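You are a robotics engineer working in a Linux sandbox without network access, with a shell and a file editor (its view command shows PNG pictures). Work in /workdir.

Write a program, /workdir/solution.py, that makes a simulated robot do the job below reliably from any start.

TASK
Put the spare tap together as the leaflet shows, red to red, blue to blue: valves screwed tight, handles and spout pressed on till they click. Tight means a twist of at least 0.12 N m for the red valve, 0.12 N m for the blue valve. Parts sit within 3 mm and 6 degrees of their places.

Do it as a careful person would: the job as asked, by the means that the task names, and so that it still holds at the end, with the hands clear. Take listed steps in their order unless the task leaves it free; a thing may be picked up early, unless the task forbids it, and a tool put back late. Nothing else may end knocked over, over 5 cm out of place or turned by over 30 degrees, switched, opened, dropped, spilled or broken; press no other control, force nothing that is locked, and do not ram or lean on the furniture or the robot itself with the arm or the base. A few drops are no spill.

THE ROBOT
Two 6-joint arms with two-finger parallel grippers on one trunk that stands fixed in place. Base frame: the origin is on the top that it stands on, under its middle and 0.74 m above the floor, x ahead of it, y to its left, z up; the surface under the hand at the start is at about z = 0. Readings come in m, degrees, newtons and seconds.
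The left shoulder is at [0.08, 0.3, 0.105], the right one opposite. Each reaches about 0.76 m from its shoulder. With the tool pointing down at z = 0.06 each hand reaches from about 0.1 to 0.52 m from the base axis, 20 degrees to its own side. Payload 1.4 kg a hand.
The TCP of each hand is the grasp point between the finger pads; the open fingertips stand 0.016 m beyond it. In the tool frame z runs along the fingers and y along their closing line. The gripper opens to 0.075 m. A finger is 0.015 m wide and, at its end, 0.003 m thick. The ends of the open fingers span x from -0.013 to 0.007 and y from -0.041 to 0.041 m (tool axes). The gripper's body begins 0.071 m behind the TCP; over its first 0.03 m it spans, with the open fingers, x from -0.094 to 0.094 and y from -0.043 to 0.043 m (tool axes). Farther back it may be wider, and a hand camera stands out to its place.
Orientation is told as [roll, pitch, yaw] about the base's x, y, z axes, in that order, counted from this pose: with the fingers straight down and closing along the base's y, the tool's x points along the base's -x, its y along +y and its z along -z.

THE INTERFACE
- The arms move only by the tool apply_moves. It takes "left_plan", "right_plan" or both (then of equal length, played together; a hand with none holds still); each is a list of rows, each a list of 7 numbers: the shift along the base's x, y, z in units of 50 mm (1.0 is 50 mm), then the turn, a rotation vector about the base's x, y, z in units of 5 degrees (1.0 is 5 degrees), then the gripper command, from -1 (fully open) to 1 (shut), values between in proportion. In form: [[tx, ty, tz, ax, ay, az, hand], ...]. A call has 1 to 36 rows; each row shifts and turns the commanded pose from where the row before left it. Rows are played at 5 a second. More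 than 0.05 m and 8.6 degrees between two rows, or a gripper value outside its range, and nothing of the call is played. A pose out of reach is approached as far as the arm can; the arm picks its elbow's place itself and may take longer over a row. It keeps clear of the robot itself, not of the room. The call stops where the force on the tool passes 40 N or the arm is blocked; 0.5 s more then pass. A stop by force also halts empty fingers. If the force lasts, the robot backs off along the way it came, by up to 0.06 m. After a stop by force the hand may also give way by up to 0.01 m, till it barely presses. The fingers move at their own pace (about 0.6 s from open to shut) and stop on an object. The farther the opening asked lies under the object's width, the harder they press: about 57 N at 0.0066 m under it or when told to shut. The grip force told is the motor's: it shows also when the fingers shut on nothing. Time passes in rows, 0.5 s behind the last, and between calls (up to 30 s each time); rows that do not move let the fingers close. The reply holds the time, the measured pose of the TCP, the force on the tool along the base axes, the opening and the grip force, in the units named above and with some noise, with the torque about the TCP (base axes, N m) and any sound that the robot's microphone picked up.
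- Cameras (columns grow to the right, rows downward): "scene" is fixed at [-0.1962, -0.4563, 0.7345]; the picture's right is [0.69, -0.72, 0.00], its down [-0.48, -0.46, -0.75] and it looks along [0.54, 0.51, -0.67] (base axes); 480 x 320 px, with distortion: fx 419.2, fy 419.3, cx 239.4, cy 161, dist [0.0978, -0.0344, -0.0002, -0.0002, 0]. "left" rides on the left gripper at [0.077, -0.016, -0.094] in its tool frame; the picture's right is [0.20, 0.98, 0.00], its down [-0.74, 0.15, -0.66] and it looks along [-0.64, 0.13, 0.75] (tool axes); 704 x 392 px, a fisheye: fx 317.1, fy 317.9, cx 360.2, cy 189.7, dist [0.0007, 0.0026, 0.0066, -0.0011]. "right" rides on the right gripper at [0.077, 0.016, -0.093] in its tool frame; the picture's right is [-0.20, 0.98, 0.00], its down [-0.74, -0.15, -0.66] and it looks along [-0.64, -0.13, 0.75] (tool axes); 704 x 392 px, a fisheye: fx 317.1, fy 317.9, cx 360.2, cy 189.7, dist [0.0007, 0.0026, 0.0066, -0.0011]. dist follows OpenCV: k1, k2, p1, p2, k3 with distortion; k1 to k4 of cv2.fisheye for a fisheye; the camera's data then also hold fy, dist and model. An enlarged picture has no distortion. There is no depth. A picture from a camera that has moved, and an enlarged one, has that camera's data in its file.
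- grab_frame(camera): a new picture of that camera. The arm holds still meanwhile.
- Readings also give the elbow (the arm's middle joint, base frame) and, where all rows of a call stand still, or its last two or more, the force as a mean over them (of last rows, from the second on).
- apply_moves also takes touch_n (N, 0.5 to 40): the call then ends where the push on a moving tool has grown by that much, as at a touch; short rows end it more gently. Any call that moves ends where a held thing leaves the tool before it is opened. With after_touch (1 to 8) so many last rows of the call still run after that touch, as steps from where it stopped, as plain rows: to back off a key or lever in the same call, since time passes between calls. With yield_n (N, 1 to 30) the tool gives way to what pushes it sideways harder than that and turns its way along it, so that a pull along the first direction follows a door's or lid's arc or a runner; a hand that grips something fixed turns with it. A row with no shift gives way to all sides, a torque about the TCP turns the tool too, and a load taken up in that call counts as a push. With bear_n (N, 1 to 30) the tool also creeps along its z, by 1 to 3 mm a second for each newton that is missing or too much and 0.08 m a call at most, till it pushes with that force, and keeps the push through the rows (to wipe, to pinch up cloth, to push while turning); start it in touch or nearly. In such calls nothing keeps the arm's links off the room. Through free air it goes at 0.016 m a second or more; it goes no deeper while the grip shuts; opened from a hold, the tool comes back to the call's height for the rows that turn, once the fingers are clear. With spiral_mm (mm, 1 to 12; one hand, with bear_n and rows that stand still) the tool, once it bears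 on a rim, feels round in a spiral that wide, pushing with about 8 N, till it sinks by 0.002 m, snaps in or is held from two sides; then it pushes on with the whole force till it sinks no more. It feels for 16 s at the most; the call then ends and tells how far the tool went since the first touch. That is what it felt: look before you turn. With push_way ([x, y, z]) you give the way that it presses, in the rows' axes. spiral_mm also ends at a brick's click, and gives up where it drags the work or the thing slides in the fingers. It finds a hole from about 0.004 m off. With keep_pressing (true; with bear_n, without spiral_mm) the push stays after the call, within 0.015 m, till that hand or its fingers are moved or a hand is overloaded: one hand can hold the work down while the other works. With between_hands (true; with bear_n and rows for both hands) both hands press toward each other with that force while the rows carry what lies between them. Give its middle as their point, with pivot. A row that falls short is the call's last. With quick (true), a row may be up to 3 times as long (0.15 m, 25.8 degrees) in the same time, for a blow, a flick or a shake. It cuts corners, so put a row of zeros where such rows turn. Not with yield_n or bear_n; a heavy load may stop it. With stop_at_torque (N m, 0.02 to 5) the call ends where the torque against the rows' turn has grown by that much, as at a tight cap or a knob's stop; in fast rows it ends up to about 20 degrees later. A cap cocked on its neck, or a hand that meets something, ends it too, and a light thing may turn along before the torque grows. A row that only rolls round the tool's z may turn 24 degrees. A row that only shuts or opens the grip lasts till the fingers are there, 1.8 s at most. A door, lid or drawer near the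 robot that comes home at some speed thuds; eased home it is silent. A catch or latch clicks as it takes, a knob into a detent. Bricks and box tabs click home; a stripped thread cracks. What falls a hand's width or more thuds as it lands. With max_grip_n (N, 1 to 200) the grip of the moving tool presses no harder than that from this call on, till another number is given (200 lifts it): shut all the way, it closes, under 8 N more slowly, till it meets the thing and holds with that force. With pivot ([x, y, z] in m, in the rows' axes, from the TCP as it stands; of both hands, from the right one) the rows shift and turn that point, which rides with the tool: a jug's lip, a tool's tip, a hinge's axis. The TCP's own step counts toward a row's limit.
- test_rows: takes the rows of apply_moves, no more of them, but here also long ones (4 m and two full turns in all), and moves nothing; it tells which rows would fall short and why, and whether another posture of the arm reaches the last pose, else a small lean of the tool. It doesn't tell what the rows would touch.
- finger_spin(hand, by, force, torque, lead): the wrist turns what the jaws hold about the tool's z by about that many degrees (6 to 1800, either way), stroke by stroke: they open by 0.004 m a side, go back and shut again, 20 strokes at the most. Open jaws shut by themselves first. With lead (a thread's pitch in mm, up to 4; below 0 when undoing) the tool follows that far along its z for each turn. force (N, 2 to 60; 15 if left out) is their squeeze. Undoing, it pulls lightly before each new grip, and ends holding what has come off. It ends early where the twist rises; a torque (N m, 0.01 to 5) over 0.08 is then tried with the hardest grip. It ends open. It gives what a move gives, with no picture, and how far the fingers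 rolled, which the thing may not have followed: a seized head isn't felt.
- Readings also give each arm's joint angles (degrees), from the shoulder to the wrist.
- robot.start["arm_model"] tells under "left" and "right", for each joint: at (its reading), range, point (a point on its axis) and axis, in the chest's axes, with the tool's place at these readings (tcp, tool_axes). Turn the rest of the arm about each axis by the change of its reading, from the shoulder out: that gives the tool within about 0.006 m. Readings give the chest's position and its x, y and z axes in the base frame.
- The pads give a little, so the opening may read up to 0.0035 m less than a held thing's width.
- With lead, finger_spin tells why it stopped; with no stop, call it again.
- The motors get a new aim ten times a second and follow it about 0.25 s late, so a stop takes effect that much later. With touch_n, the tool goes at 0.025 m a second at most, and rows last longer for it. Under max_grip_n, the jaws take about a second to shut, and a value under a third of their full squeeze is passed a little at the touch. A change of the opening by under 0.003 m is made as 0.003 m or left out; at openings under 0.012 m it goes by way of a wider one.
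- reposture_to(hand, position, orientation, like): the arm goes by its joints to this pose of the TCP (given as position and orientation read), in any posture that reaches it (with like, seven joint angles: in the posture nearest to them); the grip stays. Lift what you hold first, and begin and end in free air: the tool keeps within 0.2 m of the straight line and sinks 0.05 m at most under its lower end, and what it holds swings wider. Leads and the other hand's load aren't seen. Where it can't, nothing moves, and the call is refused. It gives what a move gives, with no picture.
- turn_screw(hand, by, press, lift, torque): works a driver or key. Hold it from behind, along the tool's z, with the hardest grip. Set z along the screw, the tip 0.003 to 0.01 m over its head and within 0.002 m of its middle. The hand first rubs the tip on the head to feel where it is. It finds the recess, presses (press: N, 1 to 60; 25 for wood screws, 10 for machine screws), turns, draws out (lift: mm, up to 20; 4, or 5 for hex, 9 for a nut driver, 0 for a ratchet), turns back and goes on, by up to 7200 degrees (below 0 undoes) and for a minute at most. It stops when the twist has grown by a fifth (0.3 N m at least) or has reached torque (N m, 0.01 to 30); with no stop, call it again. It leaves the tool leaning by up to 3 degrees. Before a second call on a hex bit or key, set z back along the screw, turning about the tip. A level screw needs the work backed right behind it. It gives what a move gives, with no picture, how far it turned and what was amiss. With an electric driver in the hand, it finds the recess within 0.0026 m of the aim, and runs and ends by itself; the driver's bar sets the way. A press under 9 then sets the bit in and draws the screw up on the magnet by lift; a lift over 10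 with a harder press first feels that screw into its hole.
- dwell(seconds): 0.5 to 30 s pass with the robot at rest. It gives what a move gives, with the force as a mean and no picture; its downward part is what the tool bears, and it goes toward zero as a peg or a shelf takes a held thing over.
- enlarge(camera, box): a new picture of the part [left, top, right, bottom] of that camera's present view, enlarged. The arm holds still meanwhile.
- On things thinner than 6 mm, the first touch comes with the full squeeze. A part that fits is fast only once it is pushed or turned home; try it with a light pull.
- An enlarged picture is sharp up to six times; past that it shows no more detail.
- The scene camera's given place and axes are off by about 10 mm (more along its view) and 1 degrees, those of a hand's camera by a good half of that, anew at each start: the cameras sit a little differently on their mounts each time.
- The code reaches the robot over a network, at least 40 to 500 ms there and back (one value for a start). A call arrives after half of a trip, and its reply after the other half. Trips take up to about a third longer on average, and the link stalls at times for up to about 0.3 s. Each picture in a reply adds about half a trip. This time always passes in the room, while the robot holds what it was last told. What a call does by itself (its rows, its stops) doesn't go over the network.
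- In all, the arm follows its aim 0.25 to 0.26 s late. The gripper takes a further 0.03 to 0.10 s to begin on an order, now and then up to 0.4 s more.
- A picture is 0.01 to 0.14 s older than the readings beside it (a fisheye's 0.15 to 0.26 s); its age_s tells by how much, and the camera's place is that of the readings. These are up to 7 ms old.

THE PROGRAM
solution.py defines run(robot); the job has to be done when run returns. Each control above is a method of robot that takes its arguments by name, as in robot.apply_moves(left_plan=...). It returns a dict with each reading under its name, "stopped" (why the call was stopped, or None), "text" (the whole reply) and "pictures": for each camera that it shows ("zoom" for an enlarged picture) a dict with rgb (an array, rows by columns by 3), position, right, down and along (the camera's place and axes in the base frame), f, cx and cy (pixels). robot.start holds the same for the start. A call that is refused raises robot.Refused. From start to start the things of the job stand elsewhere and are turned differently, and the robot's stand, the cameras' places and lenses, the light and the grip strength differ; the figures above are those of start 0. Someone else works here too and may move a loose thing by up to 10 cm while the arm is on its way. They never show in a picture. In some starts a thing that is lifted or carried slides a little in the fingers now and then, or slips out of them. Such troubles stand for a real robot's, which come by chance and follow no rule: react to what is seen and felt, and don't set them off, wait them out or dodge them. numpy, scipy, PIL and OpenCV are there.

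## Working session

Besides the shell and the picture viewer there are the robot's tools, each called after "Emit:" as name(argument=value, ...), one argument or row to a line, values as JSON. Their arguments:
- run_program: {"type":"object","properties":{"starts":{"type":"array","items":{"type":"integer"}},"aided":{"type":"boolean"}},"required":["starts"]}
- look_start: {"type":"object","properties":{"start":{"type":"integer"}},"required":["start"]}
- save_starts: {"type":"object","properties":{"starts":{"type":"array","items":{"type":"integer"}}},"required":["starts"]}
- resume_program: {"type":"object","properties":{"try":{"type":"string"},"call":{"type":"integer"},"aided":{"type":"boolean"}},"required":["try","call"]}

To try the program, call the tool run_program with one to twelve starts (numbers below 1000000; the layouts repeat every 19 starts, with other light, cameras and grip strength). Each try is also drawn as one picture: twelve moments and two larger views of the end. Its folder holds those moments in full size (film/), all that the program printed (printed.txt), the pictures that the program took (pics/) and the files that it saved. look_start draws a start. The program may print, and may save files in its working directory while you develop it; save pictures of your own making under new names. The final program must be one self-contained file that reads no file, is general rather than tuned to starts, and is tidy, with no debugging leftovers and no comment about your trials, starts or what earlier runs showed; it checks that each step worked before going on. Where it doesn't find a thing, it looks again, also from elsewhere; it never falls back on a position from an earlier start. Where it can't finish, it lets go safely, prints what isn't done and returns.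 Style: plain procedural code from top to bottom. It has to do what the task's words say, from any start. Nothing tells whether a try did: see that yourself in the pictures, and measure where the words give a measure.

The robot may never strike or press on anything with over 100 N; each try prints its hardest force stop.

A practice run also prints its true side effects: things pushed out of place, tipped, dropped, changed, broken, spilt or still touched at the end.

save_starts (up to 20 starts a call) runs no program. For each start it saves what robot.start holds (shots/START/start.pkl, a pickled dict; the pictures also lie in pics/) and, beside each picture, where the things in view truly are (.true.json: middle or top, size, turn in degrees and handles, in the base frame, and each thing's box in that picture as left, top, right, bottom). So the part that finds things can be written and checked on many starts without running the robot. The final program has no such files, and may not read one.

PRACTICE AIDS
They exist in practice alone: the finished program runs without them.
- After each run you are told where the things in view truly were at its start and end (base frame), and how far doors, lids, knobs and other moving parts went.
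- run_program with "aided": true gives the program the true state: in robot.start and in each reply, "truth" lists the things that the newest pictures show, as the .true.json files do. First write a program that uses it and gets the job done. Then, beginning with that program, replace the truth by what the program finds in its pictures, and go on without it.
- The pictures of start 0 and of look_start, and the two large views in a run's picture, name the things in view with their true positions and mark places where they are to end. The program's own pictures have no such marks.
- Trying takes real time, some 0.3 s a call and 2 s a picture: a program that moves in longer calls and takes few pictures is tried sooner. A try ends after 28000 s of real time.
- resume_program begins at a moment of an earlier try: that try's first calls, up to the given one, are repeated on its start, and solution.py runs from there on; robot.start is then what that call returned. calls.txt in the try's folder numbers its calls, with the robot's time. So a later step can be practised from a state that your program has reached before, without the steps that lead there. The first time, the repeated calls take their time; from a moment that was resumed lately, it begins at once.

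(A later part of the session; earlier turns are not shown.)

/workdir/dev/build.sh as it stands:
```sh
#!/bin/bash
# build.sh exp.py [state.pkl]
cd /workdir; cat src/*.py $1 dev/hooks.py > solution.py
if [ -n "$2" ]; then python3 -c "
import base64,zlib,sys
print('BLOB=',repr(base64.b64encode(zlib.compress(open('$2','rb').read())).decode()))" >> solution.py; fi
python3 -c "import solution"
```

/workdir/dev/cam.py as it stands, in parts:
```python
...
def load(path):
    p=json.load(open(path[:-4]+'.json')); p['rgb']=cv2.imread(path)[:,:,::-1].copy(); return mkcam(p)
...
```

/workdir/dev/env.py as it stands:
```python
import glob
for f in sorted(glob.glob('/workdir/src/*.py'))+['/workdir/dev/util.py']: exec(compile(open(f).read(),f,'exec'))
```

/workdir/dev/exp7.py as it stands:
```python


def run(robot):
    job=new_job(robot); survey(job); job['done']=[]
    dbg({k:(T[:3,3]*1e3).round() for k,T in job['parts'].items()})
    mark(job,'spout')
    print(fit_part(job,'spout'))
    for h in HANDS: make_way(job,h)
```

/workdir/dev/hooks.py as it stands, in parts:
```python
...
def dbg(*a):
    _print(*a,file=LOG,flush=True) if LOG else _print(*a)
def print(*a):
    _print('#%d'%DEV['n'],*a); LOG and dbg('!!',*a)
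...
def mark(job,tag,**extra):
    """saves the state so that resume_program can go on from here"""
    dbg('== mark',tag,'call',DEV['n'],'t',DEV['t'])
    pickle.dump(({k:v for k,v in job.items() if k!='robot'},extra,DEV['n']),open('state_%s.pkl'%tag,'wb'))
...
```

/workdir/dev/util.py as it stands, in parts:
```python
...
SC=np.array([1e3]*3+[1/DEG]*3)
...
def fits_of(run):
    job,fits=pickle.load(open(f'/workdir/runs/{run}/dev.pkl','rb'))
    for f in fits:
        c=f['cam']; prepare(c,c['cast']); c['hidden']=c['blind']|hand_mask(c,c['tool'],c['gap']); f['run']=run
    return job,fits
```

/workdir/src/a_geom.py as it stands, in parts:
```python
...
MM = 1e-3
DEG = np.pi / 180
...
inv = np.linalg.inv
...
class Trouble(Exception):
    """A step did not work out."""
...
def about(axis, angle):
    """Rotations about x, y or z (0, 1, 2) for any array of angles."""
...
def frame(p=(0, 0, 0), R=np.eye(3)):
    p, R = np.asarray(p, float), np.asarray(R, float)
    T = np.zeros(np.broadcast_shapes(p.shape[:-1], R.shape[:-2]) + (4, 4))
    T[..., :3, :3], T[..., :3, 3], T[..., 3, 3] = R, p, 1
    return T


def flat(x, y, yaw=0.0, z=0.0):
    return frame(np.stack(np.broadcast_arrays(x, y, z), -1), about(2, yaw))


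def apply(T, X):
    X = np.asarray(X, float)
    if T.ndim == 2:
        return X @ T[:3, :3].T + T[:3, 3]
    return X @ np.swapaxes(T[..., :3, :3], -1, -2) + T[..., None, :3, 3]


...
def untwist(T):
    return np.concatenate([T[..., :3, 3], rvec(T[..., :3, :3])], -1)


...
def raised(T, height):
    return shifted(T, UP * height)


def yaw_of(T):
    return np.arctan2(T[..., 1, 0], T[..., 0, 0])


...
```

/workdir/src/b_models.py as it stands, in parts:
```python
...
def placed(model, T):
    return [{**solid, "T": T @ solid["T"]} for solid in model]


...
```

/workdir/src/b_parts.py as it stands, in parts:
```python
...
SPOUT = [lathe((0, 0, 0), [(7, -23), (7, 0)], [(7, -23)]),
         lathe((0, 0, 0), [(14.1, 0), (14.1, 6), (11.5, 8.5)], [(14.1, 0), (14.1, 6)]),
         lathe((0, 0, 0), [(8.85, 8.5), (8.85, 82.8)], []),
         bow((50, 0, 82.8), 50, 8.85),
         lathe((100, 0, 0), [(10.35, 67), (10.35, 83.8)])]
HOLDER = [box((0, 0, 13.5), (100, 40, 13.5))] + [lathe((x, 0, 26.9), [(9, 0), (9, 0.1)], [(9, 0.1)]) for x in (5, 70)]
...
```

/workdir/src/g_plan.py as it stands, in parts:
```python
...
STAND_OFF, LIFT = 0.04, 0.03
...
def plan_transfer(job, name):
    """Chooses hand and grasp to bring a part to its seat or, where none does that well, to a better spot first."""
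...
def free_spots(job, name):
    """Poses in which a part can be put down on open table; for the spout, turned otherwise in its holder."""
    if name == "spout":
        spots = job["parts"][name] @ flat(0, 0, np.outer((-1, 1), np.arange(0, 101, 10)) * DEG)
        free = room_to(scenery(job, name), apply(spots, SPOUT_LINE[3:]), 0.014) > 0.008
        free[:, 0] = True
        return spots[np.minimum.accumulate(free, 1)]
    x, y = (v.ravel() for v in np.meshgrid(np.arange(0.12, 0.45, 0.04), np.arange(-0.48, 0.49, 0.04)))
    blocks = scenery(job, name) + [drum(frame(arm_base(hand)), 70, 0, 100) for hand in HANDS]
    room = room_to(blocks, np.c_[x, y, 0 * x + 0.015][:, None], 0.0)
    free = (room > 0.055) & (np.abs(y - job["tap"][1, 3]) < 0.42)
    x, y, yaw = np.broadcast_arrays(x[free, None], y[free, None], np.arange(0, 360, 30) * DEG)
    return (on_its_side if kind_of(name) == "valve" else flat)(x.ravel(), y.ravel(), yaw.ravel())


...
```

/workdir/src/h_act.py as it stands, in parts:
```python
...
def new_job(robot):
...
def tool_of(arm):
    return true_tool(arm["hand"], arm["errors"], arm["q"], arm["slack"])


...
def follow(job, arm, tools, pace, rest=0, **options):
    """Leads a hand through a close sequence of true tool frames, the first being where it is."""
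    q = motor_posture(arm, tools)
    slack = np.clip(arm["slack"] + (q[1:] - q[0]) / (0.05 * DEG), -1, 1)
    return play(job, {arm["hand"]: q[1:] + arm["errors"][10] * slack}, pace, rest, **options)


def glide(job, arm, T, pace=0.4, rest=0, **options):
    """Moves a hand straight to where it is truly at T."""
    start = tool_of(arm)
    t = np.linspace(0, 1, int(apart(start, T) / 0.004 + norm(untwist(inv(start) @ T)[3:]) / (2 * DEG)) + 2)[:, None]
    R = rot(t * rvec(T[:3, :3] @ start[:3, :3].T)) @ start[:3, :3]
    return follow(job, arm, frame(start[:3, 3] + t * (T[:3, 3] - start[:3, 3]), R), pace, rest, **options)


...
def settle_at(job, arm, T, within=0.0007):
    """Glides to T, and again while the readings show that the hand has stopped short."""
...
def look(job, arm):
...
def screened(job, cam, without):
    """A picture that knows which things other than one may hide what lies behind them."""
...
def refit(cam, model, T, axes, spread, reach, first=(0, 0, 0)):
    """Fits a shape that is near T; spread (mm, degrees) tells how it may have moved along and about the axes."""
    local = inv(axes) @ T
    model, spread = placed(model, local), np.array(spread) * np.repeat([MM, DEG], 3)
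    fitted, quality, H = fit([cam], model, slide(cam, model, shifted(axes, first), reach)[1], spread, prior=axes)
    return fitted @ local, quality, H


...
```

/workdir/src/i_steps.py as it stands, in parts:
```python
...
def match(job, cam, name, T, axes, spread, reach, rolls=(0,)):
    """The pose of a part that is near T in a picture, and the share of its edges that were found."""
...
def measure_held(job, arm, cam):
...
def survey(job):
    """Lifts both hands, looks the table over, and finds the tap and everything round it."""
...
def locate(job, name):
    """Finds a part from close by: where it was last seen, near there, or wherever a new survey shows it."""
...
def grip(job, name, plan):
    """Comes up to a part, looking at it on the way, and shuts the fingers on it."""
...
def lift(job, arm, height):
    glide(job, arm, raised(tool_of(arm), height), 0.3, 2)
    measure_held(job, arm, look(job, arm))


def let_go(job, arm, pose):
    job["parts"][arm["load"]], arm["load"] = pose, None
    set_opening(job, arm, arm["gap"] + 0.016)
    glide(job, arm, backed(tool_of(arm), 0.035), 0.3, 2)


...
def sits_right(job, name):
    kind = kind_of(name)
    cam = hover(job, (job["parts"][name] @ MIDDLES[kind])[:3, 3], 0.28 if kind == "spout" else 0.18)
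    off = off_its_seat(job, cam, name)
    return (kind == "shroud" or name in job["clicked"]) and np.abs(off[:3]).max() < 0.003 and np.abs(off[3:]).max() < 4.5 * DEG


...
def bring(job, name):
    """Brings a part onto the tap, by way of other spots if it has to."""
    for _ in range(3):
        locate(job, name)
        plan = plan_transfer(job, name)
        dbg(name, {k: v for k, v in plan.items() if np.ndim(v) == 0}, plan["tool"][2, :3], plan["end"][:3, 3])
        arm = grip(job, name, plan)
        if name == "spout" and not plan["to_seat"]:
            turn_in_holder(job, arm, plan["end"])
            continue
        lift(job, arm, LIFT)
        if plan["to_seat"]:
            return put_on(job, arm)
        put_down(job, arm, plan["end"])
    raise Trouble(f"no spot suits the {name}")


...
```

```bash
cd /workdir
cat > dev/t29.py <<'E'
exec(open('/workdir/dev/env.py').read())
for run,k,h in (('019_start2',17,(0.333,0.005,-78)),('019_start7',8,(0.415,-0.23,-93)),('019_start8',8,(0.331,-0.41,-76))):
    job,fits=fits_of(run)
    f=[f for f in fits if f['k']==k][0]; cam=f['cam']
    job0=pickle.load(open(f'/workdir/runs/{run}/state_spout.pkl','rb'))[0]
    holder=job0['things']['holder']; print(holder[:3,3],yaw_of(holder)/DEG)
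    cam['screen']=placed(SPOUT,f['T'])
    for z in (0,0.028):
        T,q,_=refit(cam,HOLDER,raised(holder,z),raised(holder,z),(5,5,3,2,3,4),20)
        print(run,z,round(q,2),untwist(inv(holder)@T)*SC, (apply(inv(T),f['T'][:3,3])*1e3))
E
python3 dev/t29.py
```

```text
[0.34 0.01 0.  ] -77.68218600966773
019_start2 0 0.86 [ 3.25 -0.12 -0.51 -1.04  0.19  0.32] [-68.08  -1.33  56.78]
019_start2 0.028 0.59 [ 3.82 -5.67 29.37  0.54  0.99  0.4 ] [-68.87   5.62  25.91]
[ 0.41 -0.22  0.  ] -92.1624196641377
019_start7 0 0.59 [ 2.73 -1.2  -3.68 -0.24 -4.48 -1.7 ] [-66.16   3.26  63.37]
019_start7 0.028 0.61 [-0.03  2.87 29.73  0.38 -4.45 -1.88] [-65.92  -0.53  29.79]
[ 0.33 -0.41  0.  ] -76.08716068051696
019_start8 0 0.45 [ 1.58 -7.74  2.45  0.19 -4.04 -3.42] [-65.28   5.89  57.19]
019_start8 0.028 0.51 [-0.34 -2.54 22.33  0.61  1.82 -4.46] [-67.93  -0.41  30.45]
```

```bash
cd /workdir && cat > dev/t29.py <<'E'
exec(open('/workdir/dev/env.py').read())
for run,k,h in (('019_start2',17,(0.333,0.005,-78)),('019_start7',8,(0.415,-0.23,-93)),('019_start8',8,(0.331,-0.41,-76))):
    job,fits=fits_of(run)
    f=[f for f in fits if f['k']==k][0]; cam=f['cam']
    job0=pickle.load(open(f'/workdir/runs/{run}/state_spout.pkl','rb'))[0]
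    holder=job0['things']['holder']; print(holder[:3,3],yaw_of(holder)/DEG)
    cam['screen']=placed(SPOUT,f['T'])
    hole=frame(f['T'][:3,3],holder[:3,:3])
    for z,p in ((0.03,0),(0,2),(0,5),(0,9)):
        ax=raised(hole,-z)@frame(R=about(1,p*DEG))
        T,q,_=refit(cam,HOLDER,ax@frame([0.069,0,-0.027]),ax,(3,3,2,1,1,4) if z else (2,2,2,3,3,5),12)
        print(run,z,p,round(q,2),untwist(inv(holder)@T)*SC, (apply(inv(T),f['T'][:3,3])*1e3))
E
python3 dev/t29.py
```

```text
[0.34 0.01 0.  ] -77.68218600966773
019_start2 0.03 0 0.86 [ 3.26  0.04 -0.61 -0.59  0.19  0.32] [-68.08  -1.03  56.9 ]
019_start2 0 2 0.64 [ 3.27 -4.97 21.48 -2.25  1.83  0.58] [-68.95   3.55  33.01]
019_start2 0 5 0.64 [ 3.27 -4.96 21.5  -2.2   1.85  0.59] [-68.96   3.57  32.96]
019_start2 0 9 0.57 [ 2.19 -1.82  9.01 -0.18  6.13  1.44] [-71.47   2.64  40.11]
[ 0.41 -0.22  0.  ] -92.1624196641377
019_start7 0.03 0 0.56 [ 2.35 -1.01 -2.68 -0.25 -3.41 -1.72] [-67.01   3.04  61.11]
019_start7 0 2 0.77 [-0.22  3.09 19.41  2.5   4.12 -2.2 ] [-70.18   0.03  29.91]
019_start7 0 5 0.76 [-0.24  3.06 19.39  2.38  4.16 -2.19] [-70.18   0.01  29.89]
019_start7 0 9 0.77 [-0.25  3.09 19.35  2.46  4.18 -2.19] [-70.19   0.02  29.9 ]
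[ 0.33 -0.41  0.  ] -76.08716068051696
019_start8 0.03 0 0.47 [ 2.28  2.44  2.28  0.28 -3.64 -5.79] [-65.53  -7.04  56.96]
019_start8 0 2 0.75 [-1.03 -2.47 17.7   1.68  5.63 -4.71] [-69.59  -0.15  30.49]
019_start8 0 5 0.74 [-1.04 -2.5  17.71  1.61  5.63 -4.71] [-69.58  -0.17  30.48]
019_start8 0 9 0.74 [-1.05 -2.5  17.71  1.61  5.64 -4.7 ] [-69.58  -0.16  30.47]
```

```bash
cd /workdir && python3 - <<'E'
p='src/i_steps.py'; s=open(p).read()
s=s.replace('''def let_go(job, arm, pose):''','''def holder_hangs(job, cam, spout, along):
    """Whether the holder looks more like hanging on the lifted spout than like standing on the table."""
    view, qualities = screened(job, cam, "holder"), []
    for z, tilt, leeway in ((0.027, 0, 1), (spout[2, 3], 5, 3), (spout[2, 3] - 0.014, 5, 3)):
        hole = flat(*spout[:2, 3], along, z) @ frame(R=about(1, tilt * DEG))
        qualities.append(refit(view, HOLDER, hole @ frame([0.07, 0, -0.027]), hole, (3, 3, 2, leeway, leeway, 5), 12)[1])
    dbg("holder hangs?", np.round(qualities, 2))
    return np.argmax(qualities) > 0


def draw_out(job, arm):
    """Rocks the spout up out of its hole: at a straight pull the holder would jam on the spigot and come along."""
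    along = np.arctan2(*(job["things"]["holder"] - job["parts"]["spout"])[1::-1, 3])
    measure_held(job, arm, look(job, arm))
    spout = tool_of(arm) @ arm["held"]
    pivot = flat(*apply(spout, [0, 0, -0.008])[:2], along, 0.019)
    upright = inv(pivot) @ flat(*pivot[:2, 3], yaw_of(spout), 0.027)
    for rock, circle, count in ((2, 0, 6), (3, 1.5, 9), (4.5, 3, 12)):
        t = np.linspace(0, 1, 16 * count + 1)
        phase = 2 * np.pi * count * t
        tilts = about(0, rock * DEG * np.sin(phase)) @ about(1, (0.7 + circle * (1 - np.cos(phase)) / 2) * DEG)
        settle_at(job, arm, pivot @ upright @ inv(arm["held"]), 0.002)
        follow(job, arm, pivot @ frame(R=tilts) @ flat(0, 0, 0, 0.026 * t) @ upright @ inv(arm["held"]), 0.2)
        glide(job, arm, raised(pivot, 0.038) @ upright @ inv(arm["held"]), 0.3, 2)
        cam = look(job, arm)
        measure_held(job, arm, cam)
        if not holder_hangs(job, cam, cam["tool"] @ arm["held"], along):
            return
    settle_at(job, arm, pivot @ upright @ inv(arm["held"]), 0.002)
    let_go(job, arm, pivot @ upright)
    raise Trouble("the spout sticks in its holder")


def let_go(job, arm, pose):''')
s=s.replace('''        lift(job, arm, LIFT)
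        if plan["to_seat"]:''','''        if name == "spout":
            draw_out(job, arm)
        else:
            lift(job, arm, LIFT)
        if plan["to_seat"]:''')
s=s.replace('''    return (kind == "shroud" or name in job["clicked"]) and np.abs(off[:3]).max() < 0.003 and np.abs(off[3:]).max() < 4.5 * DEG''',
'''    return (kind == "shroud" or name in job["clicked"]) and (np.abs(off) < np.r_[0.005, 0.005, 0.003, [4.5 * DEG] * 3]).all()''')
open(p,'w').write(s)
E
dev/build.sh dev/exp7.py && echo ok
```

```text
ok
```

Emit:
run_program(
  starts=[7,8,0,5],
  aided=true,
)

```text
start 7: the program ran to its end; ended at 110 s after 64 calls; force stops 0; side effects: mixer spout is still touched; picture: runs/020_start7/film.png
truly, at the start (base frame, m): valve shroud middle [0.154, 0.21, 0.014], turned -95.0 degrees; valve shroud middle [0.222, 0.313, 0.014], turned 171.0 degrees; red valve middle [0.229, -0.169, 0.013], turned -93.0 degrees; red cross handle middle [0.564, 0.314, 0.014], turned 150.0 degrees; blue valve middle [0.209, -0.047, 0.011], turned 172.0 degrees; blue cross handle middle [0.383, -0.042, 0.014], turned 135.0 degrees; swan spout middle [0.368, -0.153, 0.089], turned -97.0 degrees; valve holder middle [0.415, -0.23, 0.014], turned -93.0 degrees; filter spout middle [0.387, 0.448, 0.085], turned -30.0 degrees; spout holder middle [0.36, 0.48, 0.013], turned -90.0 degrees; hose connector middle [0.32, 0.48, 0.036], turned -90.0 degrees; flow knob middle [0.23, 0.48, 0.011], turned -90.0 degrees; filter housing middle [0.425, 0.585, 0.051], turned -90.0 degrees; filter housing middle [0.33, 0.585, 0.051], turned -90.0 degrees; tap leaflet middle [0.583, -0.019, 0.133], turned -92.0 degrees; filter housing middle [0.235, 0.585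, 0.051], turned -90.0 degrees
truly, at the end (base frame, m): valve shroud middle [0.154, 0.21, 0.014], turned -95.0 degrees; valve shroud middle [0.222, 0.313, 0.014], turned 171.0 degrees; red valve middle [0.229, -0.169, 0.013], turned -93.0 degrees; red cross handle middle [0.564, 0.314, 0.014], turned 150.0 degrees; blue valve middle [0.209, -0.047, 0.011], turned 172.0 degrees; blue cross handle middle [0.383, -0.042, 0.014], turned 135.0 degrees; swan spout middle [0.271, -0.358, 0.291], turned 146.0 degrees; filter spout middle [0.387, 0.448, 0.085], turned -30.0 degrees; hose connector middle [0.32, 0.48, 0.036], turned -90.0 degrees; flow knob middle [0.23, 0.48, 0.011], turned -90.0 degrees; filter housing middle [0.235, 0.585, 0.051], turned -90.0 degrees; filter housing middle [0.33, 0.585, 0.051], turned -90.0 degrees; spout holder middle [0.36, 0.48, 0.013], turned -90.0 degrees; filter housing middle [0.425, 0.585, 0.051], turned -90.0 degrees; valve holder middle [0.421, -0.265, 0.014], turned -98.0 degrees
#49 spout: the spout isn't in the hand as it should be
#51 spout: the spout isn't in the hand as it should be
#53 spout: the spout isn't in the hand as it should be
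#55 spout: the spout isn't in the hand as it should be
#57 spout: the spout isn't in the hand as it should be
#59 spout: the spout isn't in the hand as it should be
#61 spout: the spout isn't in the hand as it should be
#63 spout: the spout isn't in the hand as it should be
#63 False

start 8: the program ran to its end; ended at 101 s after 58 calls; force stops 0; side effects: none; picture: runs/020_start8/film.png
truly, at the start (base frame, m): valve shroud middle [0.396, -0.043, 0.014], turned 158.0 degrees; valve shroud middle [0.397, 0.107, 0.014], turned 74.0 degrees; red valve middle [0.367, -0.193, 0.013], turned -130.0 degrees; red cross handle middle [0.112, 0.112, 0.014], turned 128.0 degrees; blue valve middle [0.435, -0.228, 0.013], turned 168.0 degrees; blue cross handle middle [0.206, -0.002, 0.014], turned -107.0 degrees; swan spout middle [0.263, -0.351, 0.089], turned -80.0 degrees; filter spout middle [0.387, 0.348, 0.085], turned -30.0 degrees; valve holder middle [0.331, -0.41, 0.014], turned -76.0 degrees; hose connector middle [0.32, 0.38, 0.036], turned -90.0 degrees; spout holder middle [0.36, 0.38, 0.013], turned -90.0 degrees; flow knob middle [0.23, 0.38, 0.011], turned -90.0 degrees; tap leaflet middle [0.6, -0.105, 0.133], turned -88.0 degrees; filter housing middle [0.425, 0.485, 0.051], turned -90.0 degrees; filter housing middle [0.33, 0.485, 0.051], turned -90.0 degrees; filter housing middle [0.235, 0.485, 0.051], turned -90.0 degrees
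truly, at the end (base frame, m): valve shroud middle [0.396, -0.043, 0.014], turned 158.0 degrees; valve shroud middle [0.397, 0.107, 0.014], turned 74.0 degrees; red valve middle [0.367, -0.193, 0.013], turned -130.0 degrees; red cross handle middle [0.112, 0.112, 0.014], turned 128.0 degrees; blue valve middle [0.435, -0.228, 0.013], turned 168.0 degrees; blue cross handle middle [0.206, -0.002, 0.014], turned -107.0 degrees; swan spout middle [0.242, -0.117, 0.145], turned -93.0 degrees; filter spout middle [0.387, 0.348, 0.085], turned -30.0 degrees; flow knob middle [0.23, 0.38, 0.011], turned -90.0 degrees; valve holder middle [0.332, -0.412, 0.014], turned -76.0 degrees; spout holder middle [0.36, 0.38, 0.013], turned -90.0 degrees
#57 True

start 0: the program ran to its end; ended at 108 s after 57 calls; force stops 0; side effects: none; picture: runs/020_start0/film.png
truly, at the start (base frame, m): valve shroud middle [0.446, 0.367, 0.014], turned -143.0 degrees; valve shroud middle [0.411, 0.191, 0.014], turned 81.0 degrees; red valve middle [0.221, -0.228, 0.013], turned -122.0 degrees; red cross handle middle [0.32, 0.27, 0.014], turned 7.0 degrees; blue valve middle [0.437, -0.203, 0.011], turned 145.0 degrees; blue cross handle middle [0.306, 0.413, 0.014], turned 96.0 degrees; swan spout middle [0.289, -0.157, 0.089], turned -84.0 degrees; valve holder middle [0.352, -0.221, 0.014], turned -80.0 degrees; tap leaflet middle [0.578, 0.098, 0.133], turned -91.0 degrees; filter spout middle [0.387, 0.548, 0.085], turned -30.0 degrees; hose connector middle [0.32, 0.58, 0.036], turned -90.0 degrees; spout holder middle [0.36, 0.58, 0.013], turned -90.0 degrees; flow knob middle [0.23, 0.58, 0.011], turned -90.0 degrees; filter housing middle [0.425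, 0.685, 0.051], turned -90.0 degrees; filter housing middle [0.33, 0.685, 0.051], turned -90.0 degrees; filter housing middle [0.235, 0.685, 0.051], turned -90.0 degrees
truly, at the end (base frame, m): valve shroud middle [0.446, 0.367, 0.014], turned -143.0 degrees; valve shroud middle [0.411, 0.191, 0.014], turned 81.0 degrees; red valve middle [0.221, -0.228, 0.013], turned -122.0 degrees; red cross handle middle [0.32, 0.27, 0.014], turned 7.0 degrees; blue valve middle [0.437, -0.203, 0.011], turned 145.0 degrees; blue cross handle middle [0.306, 0.413, 0.014], turned 96.0 degrees; swan spout middle [0.241, 0.08, 0.145], turned -90.0 degrees; filter spout middle [0.387, 0.548, 0.085], turned -30.0 degrees; hose connector middle [0.32, 0.58, 0.036], turned -90.0 degrees; flow knob middle [0.23, 0.58, 0.011], turned -90.0 degrees; valve holder middle [0.353, -0.224, 0.014], turned -81.0 degrees; spout holder middle [0.36, 0.58, 0.013], turned -90.0 degrees; filter housing middle [0.235, 0.685, 0.051], turned -90.0 degrees; filter housing middle [0.33, 0.685, 0.051], turned -90.0 degrees; filter housing middle [0.425, 0.685, 0.051], turned -90.0 degrees
#56 True

start 5: the program ran to its end; ended at 436 s after 199 calls; force stops 0; side effects: none; picture: runs/020_start5/film.png
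truly, at the start (base frame, m): valve shroud middle [0.336, 0.282, 0.014], turned -16.0 degrees; valve shroud middle [0.172, 0.022, 0.014], turned -85.0 degrees; red valve middle [0.442, -0.315, 0.013], turned 172.0 degrees; red cross handle middle [0.419, 0.223, 0.014], turned -49.0 degrees; blue valve middle [0.27, -0.12, 0.013], turned -57.0 degrees; blue cross handle middle [0.43, 0.084, 0.014], turned -32.0 degrees; swan spout middle [0.218, -0.215, 0.089], turned -87.0 degrees; valve holder middle [0.279, -0.282, 0.014], turned -82.0 degrees; filter spout middle [0.387, 0.498, 0.085], turned -30.0 degrees; hose connector middle [0.32, 0.53, 0.036], turned -90.0 degrees; spout holder middle [0.36, 0.53, 0.013], turned -90.0 degrees; tap leaflet middle [0.601, 0.113, 0.133], turned -92.0 degrees; flow knob middle [0.23, 0.53, 0.011], turned -90.0 degrees; filter housing middle [0.425, 0.635, 0.051], turned -90.0 degrees; filter housing middle [0.33, 0.635, 0.051], turned -90.0 degrees; filter housing middle [0.235, 0.635, 0.051], turned -90.0 degrees
truly, at the end (base frame, m): valve shroud middle [0.336, 0.282, 0.014], turned -16.0 degrees; valve shroud middle [0.172, 0.022, 0.014], turned -85.0 degrees; red valve middle [0.442, -0.315, 0.013], turned 172.0 degrees; red cross handle middle [0.419, 0.223, 0.014], turned -49.0 degrees; blue valve middle [0.27, -0.12, 0.013], turned -57.0 degrees; blue cross handle middle [0.43, 0.084, 0.014], turned -32.0 degrees; swan spout middle [0.241, 0.03, 0.145], turned -89.0 degrees; filter spout middle [0.387, 0.498, 0.085], turned -30.0 degrees; hose connector middle [0.32, 0.53, 0.036], turned -90.0 degrees; valve holder middle [0.268, -0.292, 0.014], turned -96.0 degrees; flow knob middle [0.23, 0.53, 0.011], turned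 -90.0 degrees; filter housing middle [0.235, 0.635, 0.051], turned -90.0 degrees; spout holder middle [0.36, 0.53, 0.013], turned -90.0 degrees; filter housing middle [0.33, 0.635, 0.051], turned -90.0 degrees; filter housing middle [0.425, 0.635, 0.051], turned -90.0 degrees
#79 spout: it doesn't sit right yet
#105 spout: it doesn't sit right yet
#128 spout: it doesn't sit right yet
#152 spout: it doesn't sit right yet
#178 spout: it doesn't sit right yet
#198 True
```

```bash
cd /workdir && sed -n 11,48p runs/020_start7/log.txt | cut -c1-200; echo; grep -v "fit " runs/020_start5/log.txt | cut -c1-220;  grep -v "fit " runs/020_start8/log.txt | tail -16 | cut -c1-220;  grep -v "fit " runs/020_start0/log.txt | tail -16 | cut -c1-220
```

```text
gap 0.0172 0.018 [ 0.4 -0.9  3.4]
   d008 fit spout q=0.60 n=177 moved [ 0.4 -0.8 -1.6  0.1  0.6 -0.4]
   d009 fit spout q=0.46 n=178 moved [ 0.3 -0.6  0.5  0.9 -0.5 -0. ]
   d010 fit spout q=0.57 n=205 moved [-1.4 -0.2 -1.1  1.7 -3.7 -1.2]
   d011 fit spout q=0.57 n=199 moved [ 0.5  1.2 -0.1 -1.4 -0.1  0.1]
holder hangs? [0.66 0.66 0.67]
   d012 fit spout q=0.16 n=208 moved [ 1.8 -5.   6.6 -6.8 -1.3  2.2]
!! spout: the spout isn't in the hand as it should be
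   d013 fit spout q=0.20 n=198 moved [ 6.2 -6.1  6.8 -4.4  0.3 -3.2]
!! spout: the spout isn't in the hand as it should be
   d014 fit spout q=0.22 n=202 moved [ 0.5 -2.7  7.1 -3.9 -0.3  2.3]
!! spout: the spout isn't in the hand as it should be
   d015 fit spout q=0.21 n=201 moved [ 5.4 -6.3  6.4 -4.6  0.8 -2.6]
!! spout: the spout isn't in the hand as it should be
   d016 fit spout q=0.23 n=207 moved [ 4.5 -6.   6.9 -5.2  0.7 -1.9]
!! spout: the spout isn't in the hand as it should be
   d017 fit spout q=0.22 n=205 moved [ 4.2 -6.   7.  -5.2  0.4 -1.7]
!! spout: the spout isn't in the hand as it should be
   d018 fit spout q=0.20 n=199 moved [ 5.7 -6.2  7.  -4.4  0.1 -2.6]
!! spout: the spout isn't in the hand as it should be
   d019 fit spout q=0.20 n=203 moved [ 5.5 -6.   7.  -5.   0.2 -2.5]
!! spout: the spout isn't in the hand as it should be
!! False

{'spout': array([ 268., -212.,   29.]), 'red valve': array([ 471., -322.,   15.]), 'blue valve': array([ 241., -132.,   15.]), 'blue handle': array([429.,  82.,   0.]), 'red handle': array([418., 221.,   0.]), 'red shrou
== mark spout call 16 t 21.9
spout {'opening': 0.046, 'width': 0.018, 'cost': 0.07777777777777778, 'seats': True, 'score': 1.9222222222222223, 'hand': 'right', 'to_seat': True} [ 0.34  0.   -0.94] [0.29 0.03 0.08]
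gap 0.0172 0.018 [-0.9  0.4  0. ]
holder hangs? [0.52 0.78 0.78]
holder hangs? [0.32 0.73 0.72]
holder hangs? [0.72 0.23 0.28]
miss [ 1.18 -4.82 11.7   0.14  1.85  0.54]
miss [ 0.81  1.11 -0.61  0.3  -0.44  0.06]
miss [-0.26 -0.73  0.27  0.04 -0.82  0.48]
== mark lined_spout call 71 t 166.2
   #72 right {'bear_n': 4} F [0.5, -2.3, 5.7] gap 0.017 | 
   at [ 2.08 -5.24  1.87 -1.63 -1.43  0.64]
   at [ 2.08 -5.24  1.87 -1.63 -1.43  0.64]
   #73 right {'bear_n': 14} F [1.4, -6.3, 13.0] gap 0.0168 | 
   #74 right {'bear_n': 20} F [3.0, -12.9, 19.1] gap 0.0168 | heard: snap
   at [ 3.52 -7.69 -1.09 -3.8  -2.52  0.39]
== mark on_spout call 76 t 183.8
seat spout [-1.01 -0.38  1.71  0.15  0.6   5.02]
!! spout: it doesn't sit right yet
gap 0.0172 0.018 [ 2.9 -0.7  1.5]
   at [ 1.41  1.04  1.33  0.32 -0.18  4.96]
   #97 left {'bear_n': 4} F [0.7, 0.9, 7.0] gap 0.0172 | 
   at [ 2.69  2.1   0.84  0.28 -0.9   0.34]
   at [ 2.69  2.1   0.84  0.28 -0.9   0.34]
   #98 left {'bear_n': 14} F [3.5, 4.5, 13.2] gap 0.0172 | 
   #99 left {'bear_n': 20} F [4.4, 8.3, 18.5] gap 0.0172 | 
   #100 left {'bear_n': 25} F [6.1, 10.9, 25.6] gap 0.0172 | 
   at [ 3.65  3.98 -3.31  2.06 -1.78 -0.01]
== mark on_spout call 102 t 237.2
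seat spout [ 0.53  0.55  1.18 -0.69  0.42  4.82]
!! spout: it doesn't sit right yet
gap 0.0172 0.018 [ 2.8 -1.1  2.1]
   at [ 1.01 -0.06  2.01 -0.24  0.25  5.08]
   #120 left {'bear_n': 4} F [0.3, 1.6, 3.5] gap 0.0172 | 
   at [ 1.73  0.95  2.04  0.08 -0.44  0.49]
   at [ 1.73  0.95  2.04  0.08 -0.44  0.49]
   #121 left {'bear_n': 14} F [2.9, 6.1, 12.0] gap 0.0172 | 
   #122 left {'bear_n': 20} F [5.9, 8.6, 20.2] gap 0.0172 | 
   #123 left {'bear_n': 25} F [7.1, 11.5, 24.2] gap 0.0172 | 
   at [ 3.45  2.46 -1.98  1.91 -1.39  0.5 ]
== mark on_spout call 125 t 282.0
seat spout [ 1.45 -2.38  0.63 -2.16  0.04  5.44]
!! spout: it doesn't sit right yet
gap 0.0172 0.018 [ 2.1  0.8 -0.2]
   at [-0.36 -1.79  1.81  0.54 -0.3   5.08]
   #144 right {'bear_n': 4} F [2.9, 1.9, 2.5] gap 0.0172 | 
   at [ 0.66 -3.69  1.65 -0.85 -0.39 -0.75]
   at [ 0.66 -3.69  1.65 -0.85 -0.39 -0.75]
   #145 right {'bear_n': 14} F [4.5, -3.0, 14.0] gap 0.0172 | 
   #146 right {'bear_n': 20} F [5.2, -7.4, 21.2] gap 0.0172 | 
   #147 right {'bear_n': 25} F [5.8, -9.5, 25.2] gap 0.0172 | 
   at [ 3.58 -6.2  -4.51 -3.17 -2.13 -1.26]
== mark on_spout call 149 t 333.6
seat spout [-1.35 -0.45  2.27 -0.02  0.44  4.95]
!! spout: it doesn't sit right yet
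gap 0.0172 0.018 [ 2.  -1.5  0.6]
   at [ 0.92 -0.07  1.94 -0.12  0.26  5.12]
   #170 left {'bear_n': 4} F [-0.2, 2.0, 0.7] gap 0.017 | 
   at [ 1.92  1.38  1.41  0.55 -0.83 -0.24]
   at [ 1.92  1.38  1.41  0.55 -0.83 -0.24]
   #171 left {'bear_n': 14} F [3.4, 5.2, 11.9] gap 0.0172 | 
   #172 left {'bear_n': 20} F [5.6, 8.0, 20.0] gap 0.0172 | 
   #173 left {'bear_n': 25} F [5.7, 10.5, 25.7] gap 0.0172 | 
   at [ 4.01  2.54 -1.97  2.14 -1.52  0.08]
== mark on_spout call 175 t 389.3
seat spout [ 0.57  0.4   1.41 -0.85  0.51  4.84]
!! spout: it doesn't sit right yet
gap 0.0172 0.018 [-0.7  0.7  0.3]
   at [ 1.01  0.79  1.64  0.09 -0.36  4.81]
   #191 left {} F [-1.3, -1.1, -0.6] gap 0.0172 | heard: pop
   #192 left {'bear_n': 4} F [-1.4, 1.9, 1.9] gap 0.0172 | 
   at [ 1.84  1.77  1.27  1.06 -0.46  0.17]
   at [ 1.84  1.77  1.27  1.06 -0.46  0.17]
   #193 left {'bear_n': 14} F [5.6, 7.8, 16.1] gap 0.0172 | heard: snap
   at [ 2.6   4.02  0.    2.3  -0.97  0.67]
== mark on_spout call 195 t 425.2
seat spout [ 0.46  0.38  1.4  -0.52  0.14  0.51]
!! True
== mark spout call 16 t 17.7
spout {'opening': 0.046, 'width': 0.018, 'cost': 0.12323340196099458, 'seats': True, 'score': 1.6297216756539432, 'hand': 'right', 'to_seat': True} [ 0.34  0.   -0.94] [ 0.29 -0.12  0.08]
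gap 0.0171 0.018 [-0.6 -0.4  0.1]
holder hangs? [0.78 0.49 0.42]
miss [ 1.49 -3.04 12.63  0.94  0.42 -0.05]
miss [ 1.11 -0.76 -0.16 -0.28  0.42 -0.01]
miss [ 0.41  0.32  0.42  0.14 -0.52  0.05]
== mark lined_spout call 49 t 73.4
   #50 right {'bear_n': 4} F [0.0, -1.0, 1.8] gap 0.0169 | 
   at [ 0.5  -1.94  2.48 -0.8  -0.33  0.21]
   at [ 0.5  -1.94  2.48 -0.8  -0.33  0.21]
   #51 right {'bear_n': 14} F [0.7, -8.9, 14.6] gap 0.0169 | heard: snap
   at [ 0.93 -4.86 -0.11 -2.57 -0.51 -0.04]
== mark on_spout call 53 t 85.4
seat spout [-0.38  0.58  0.01  0.    0.08 -3.62]
!! True
== mark spout call 16 t 18.1
spout {'opening': 0.046, 'width': 0.018, 'cost': 0.07777777777777778, 'seats': True, 'score': 1.8999277171493307, 'hand': 'right', 'to_seat': True} [ 0.34  0.   -0.94] [0.29 0.08 0.08]
gap 0.017 0.018 [-1.4  0.8 -0.2]
holder hangs? [0.8  0.56 0.56]
miss [ 5.33 -5.3  11.31 -0.09  1.74 -0.08]
miss [ 0.16 -0.2  -0.19 -0.06  0.07  0.07]
== mark lined_spout call 48 t 81.9
   #49 right {'bear_n': 4} F [1.5, 0.0, 4.0] gap 0.0172 | 
   at [ 1.97 -2.73  1.   -1.01 -0.46  0.05]
   at [ 1.97 -2.73  1.   -1.01 -0.46  0.05]
   #50 right {'bear_n': 14} F [-0.2, -4.5, 11.8] gap 0.0172 | 
   #51 right {'bear_n': 20} F [5.1, -8.7, 19.3] gap 0.0173 | heard: snap
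   at [ 3.39 -5.87 -3.2  -3.24 -2.26 -0.2 ]
== mark on_spout call 53 t 97.3
seat spout [-1.   -1.23  0.56 -0.29  0.59 -0.39]
!! True
```

```bash
cd /workdir
cat > dev/exp8.py <<'E'


def run(robot):
    job=new_job(robot); survey(job)
    name='spout'
    locate(job,name); plan=plan_transfer(job,name); arm=grip(job,name,plan)
    mark(job,'gripped',hand=arm['hand'])
    along = np.arctan2(*(job["things"]["holder"] - job["parts"]["spout"])[1::-1, 3])
    measure_held(job, arm, look(job, arm))
    spout = tool_of(arm) @ arm["held"]
    pivot = flat(*apply(spout, [0, 0, -0.008])[:2], along, 0.019)
    upright = inv(pivot) @ flat(*pivot[:2, 3], yaw_of(spout), 0.027)
    holder=pivot@frame([0.07,0,-0.019])
    dbg('start',untwist(inv(pivot)@tool_of(arm)@arm['held']@inv(upright))*SC)
    for s in (0,4,8,12,16,20,24,30):
        goal=raised(pivot,s*MM)
        for k in range(3):
            glide(job,arm,goal@upright@inv(arm['held']),0.2,2)
            e=untwist(inv(goal)@tool_of(arm)@arm['held']@inv(upright))*SC
            dbg(s,k,'err',e,arm['force'])
            if np.abs(e[3:5]).max()<0.4: break
        cam=look(job,arm); view=screened(job,cam,'holder')
        best=max((refit(view,HOLDER,raised(holder,z),raised(holder,z),(3,3,3,2,2,3),12) for z in (0,0.002,0.004)),key=lambda r:r[1])
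        holder=best[0]
        T,q=match(job,cam,name,cam['tool']@arm['held'],cam['tool']@arm['held'],(2,2,2,2,2,3),8)
        dbg('      holder q%.2f'%best[1],untwist(inv(pivot)@holder@frame([-0.07,0,0.019]))*SC,' spout',untwist(inv(goal)@T@inv(upright))*SC)
E
dev/build.sh dev/exp8.py && echo ok
```

```text
ok
```

Emit:
run_program(
  starts=[5,7,1],
  aided=true,
)

```text
start 5: the program ran to its end; ended at 95 s after 51 calls; force stops 0; side effects: mixer spout is still touched; picture: runs/021_start5/film.png
truly, at the start (base frame, m): valve shroud middle [0.336, 0.282, 0.014], turned -16.0 degrees; valve shroud middle [0.172, 0.022, 0.014], turned -85.0 degrees; red valve middle [0.442, -0.315, 0.013], turned 172.0 degrees; red cross handle middle [0.419, 0.223, 0.014], turned -49.0 degrees; blue valve middle [0.27, -0.12, 0.013], turned -57.0 degrees; blue cross handle middle [0.43, 0.084, 0.014], turned -32.0 degrees; swan spout middle [0.218, -0.215, 0.089], turned -87.0 degrees; valve holder middle [0.279, -0.282, 0.014], turned -82.0 degrees; filter spout middle [0.387, 0.498, 0.085], turned -30.0 degrees; hose connector middle [0.32, 0.53, 0.036], turned -90.0 degrees; spout holder middle [0.36, 0.53, 0.013], turned -90.0 degrees; tap leaflet middle [0.601, 0.113, 0.133], turned -92.0 degrees; flow knob middle [0.23, 0.53, 0.011], turned -90.0 degrees; filter housing middle [0.425, 0.635, 0.051], turned -90.0 degrees; filter housing middle [0.33, 0.635, 0.051], turned -90.0 degrees; filter housing middle [0.235, 0.635, 0.051], turned -90.0 degrees
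truly, at the end (base frame, m): valve shroud middle [0.336, 0.282, 0.014], turned -16.0 degrees; valve shroud middle [0.172, 0.022, 0.014], turned -85.0 degrees; red valve middle [0.442, -0.315, 0.013], turned 172.0 degrees; red cross handle middle [0.419, 0.223, 0.014], turned -49.0 degrees; blue valve middle [0.27, -0.12, 0.013], turned -57.0 degrees; blue cross handle middle [0.43, 0.084, 0.014], turned -32.0 degrees; swan spout middle [0.219, -0.215, 0.115], turned -87.0 degrees; valve holder middle [0.28, -0.283, 0.014], turned -82.0 degrees; filter spout middle [0.387, 0.498, 0.085], turned -30.0 degrees; hose connector middle [0.32, 0.53, 0.036], turned -90.0 degrees; flow knob middle [0.23, 0.53, 0.011], turned -90.0 degrees; filter housing middle [0.235, 0.635, 0.051], turned -90.0 degrees; spout holder middle [0.36, 0.53, 0.013], turned -90.0 degrees; filter housing middle [0.33, 0.635, 0.051], turned -90.0 degrees; filter housing middle [0.425, 0.635, 0.051], turned -90.0 degrees

start 7: the program ran to its end; ended at 72 s after 52 calls; force stops 0; side effects: mixer spout is still touched; picture: runs/021_start7/film.png
truly, at the start (base frame, m): valve shroud middle [0.154, 0.21, 0.014], turned -95.0 degrees; valve shroud middle [0.222, 0.313, 0.014], turned 171.0 degrees; red valve middle [0.229, -0.169, 0.013], turned -93.0 degrees; red cross handle middle [0.564, 0.314, 0.014], turned 150.0 degrees; blue valve middle [0.209, -0.047, 0.011], turned 172.0 degrees; blue cross handle middle [0.383, -0.042, 0.014], turned 135.0 degrees; swan spout middle [0.368, -0.153, 0.089], turned -97.0 degrees; valve holder middle [0.415, -0.23, 0.014], turned -93.0 degrees; filter spout middle [0.387, 0.448, 0.085], turned -30.0 degrees; spout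 holder middle [0.36, 0.48, 0.013], turned -90.0 degrees; hose connector middle [0.32, 0.48, 0.036], turned -90.0 degrees; flow knob middle [0.23, 0.48, 0.011], turned -90.0 degrees; filter housing middle [0.425, 0.585, 0.051], turned -90.0 degrees; filter housing middle [0.33, 0.585, 0.051], turned -90.0 degrees; tap leaflet middle [0.583, -0.019, 0.133], turned -92.0 degrees; filter housing middle [0.235, 0.585, 0.051], turned -90.0 degrees
truly, at the end (base frame, m): valve shroud middle [0.154, 0.21, 0.014], turned -95.0 degrees; valve shroud middle [0.222, 0.313, 0.014], turned 171.0 degrees; red valve middle [0.229, -0.169, 0.013], turned -93.0 degrees; red cross handle middle [0.564, 0.314, 0.014], turned 150.0 degrees; blue valve middle [0.209, -0.047, 0.011], turned 172.0 degrees; blue cross handle middle [0.383, -0.042, 0.014], turned 135.0 degrees; swan spout middle [0.371, -0.154, 0.12], turned -97.0 degrees; valve holder middle [0.415, -0.23, 0.014], turned -94.0 degrees; tap leaflet middle [0.583, -0.019, 0.133], turned -92.0 degrees; filter spout middle [0.387, 0.448, 0.085], turned -30.0 degrees; hose connector middle [0.32, 0.48, 0.036], turned -90.0 degrees; flow knob middle [0.23, 0.48, 0.011], turned -90.0 degrees; filter housing middle [0.235, 0.585, 0.051], turned -90.0 degrees; filter housing middle [0.33, 0.585, 0.051], turned -90.0 degrees; spout holder middle [0.36, 0.48, 0.013], turned -90.0 degrees; filter housing middle [0.425, 0.585, 0.051], turned -90.0 degrees

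start 1: the program ran to its end; ended at 86 s after 53 calls; force stops 0; side effects: mixer holder was pushed out of place; mixer spout is still touched; picture: runs/021_start1/film.png
truly, at the start (base frame, m): valve shroud middle [0.142, 0.243, 0.014], turned -32.0 degrees; valve shroud middle [0.229, 0.424, 0.014], turned 11.0 degrees; red valve middle [0.389, -0.229, 0.013], turned 84.0 degrees; red cross handle middle [0.071, 0.148, 0.014], turned -144.0 degrees; blue valve middle [0.228, -0.217, 0.011], turned -5.0 degrees; blue cross handle middle [0.3, 0.31, 0.014], turned -42.0 degrees; swan spout middle [0.234, -0.157, 0.089], turned -88.0 degrees; valve holder middle [0.293, -0.225, 0.014], turned -84.0 degrees; filter spout middle [0.337, 0.498, 0.085], turned -30.0 degrees; spout holder middle [0.31, 0.53, 0.013], turned -90.0 degrees; hose connector middle [0.27, 0.53, 0.036], turned -90.0 degrees; tap leaflet middle [0.539, 0.025, 0.133], turned -90.0 degrees; flow knob middle [0.18, 0.53, 0.011], turned -90.0 degrees; filter housing middle [0.375, 0.635, 0.051], turned -90.0 degrees; filter housing middle [0.28, 0.635, 0.051], turned -90.0 degrees; filter housing middle [0.185, 0.635, 0.051], turned -90.0 degrees
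truly, at the end (base frame, m): valve shroud middle [0.142, 0.243, 0.014], turned -32.0 degrees; red valve middle [0.389, -0.229, 0.013], turned 84.0 degrees; red cross handle middle [0.071, 0.148, 0.014], turned -144.0 degrees; blue valve middle [0.228, -0.217, 0.011], turned -5.0 degrees; blue cross handle middle [0.3, 0.31, 0.014], turned -42.0 degrees; swan spout middle [0.235, -0.155, 0.117], turned -90.0 degrees; valve holder middle [0.291, -0.223, 0.034], turned -85.0 degrees; filter spout middle [0.337, 0.498, 0.085], turned -30.0 degrees; tap leaflet middle [0.539, 0.025, 0.133], turned -90.0 degrees; spout holder middle [0.31, 0.53, 0.013], turned -90.0 degrees; flow knob middle [0.18, 0.53, 0.011], turned -90.0 degrees; filter housing middle [0.28, 0.635, 0.051], turned -90.0 degrees; filter housing middle [0.185, 0.635, 0.051], turned -90.0 degrees; filter housing middle [0.375, 0.635, 0.051], turned -90.0 degrees
```

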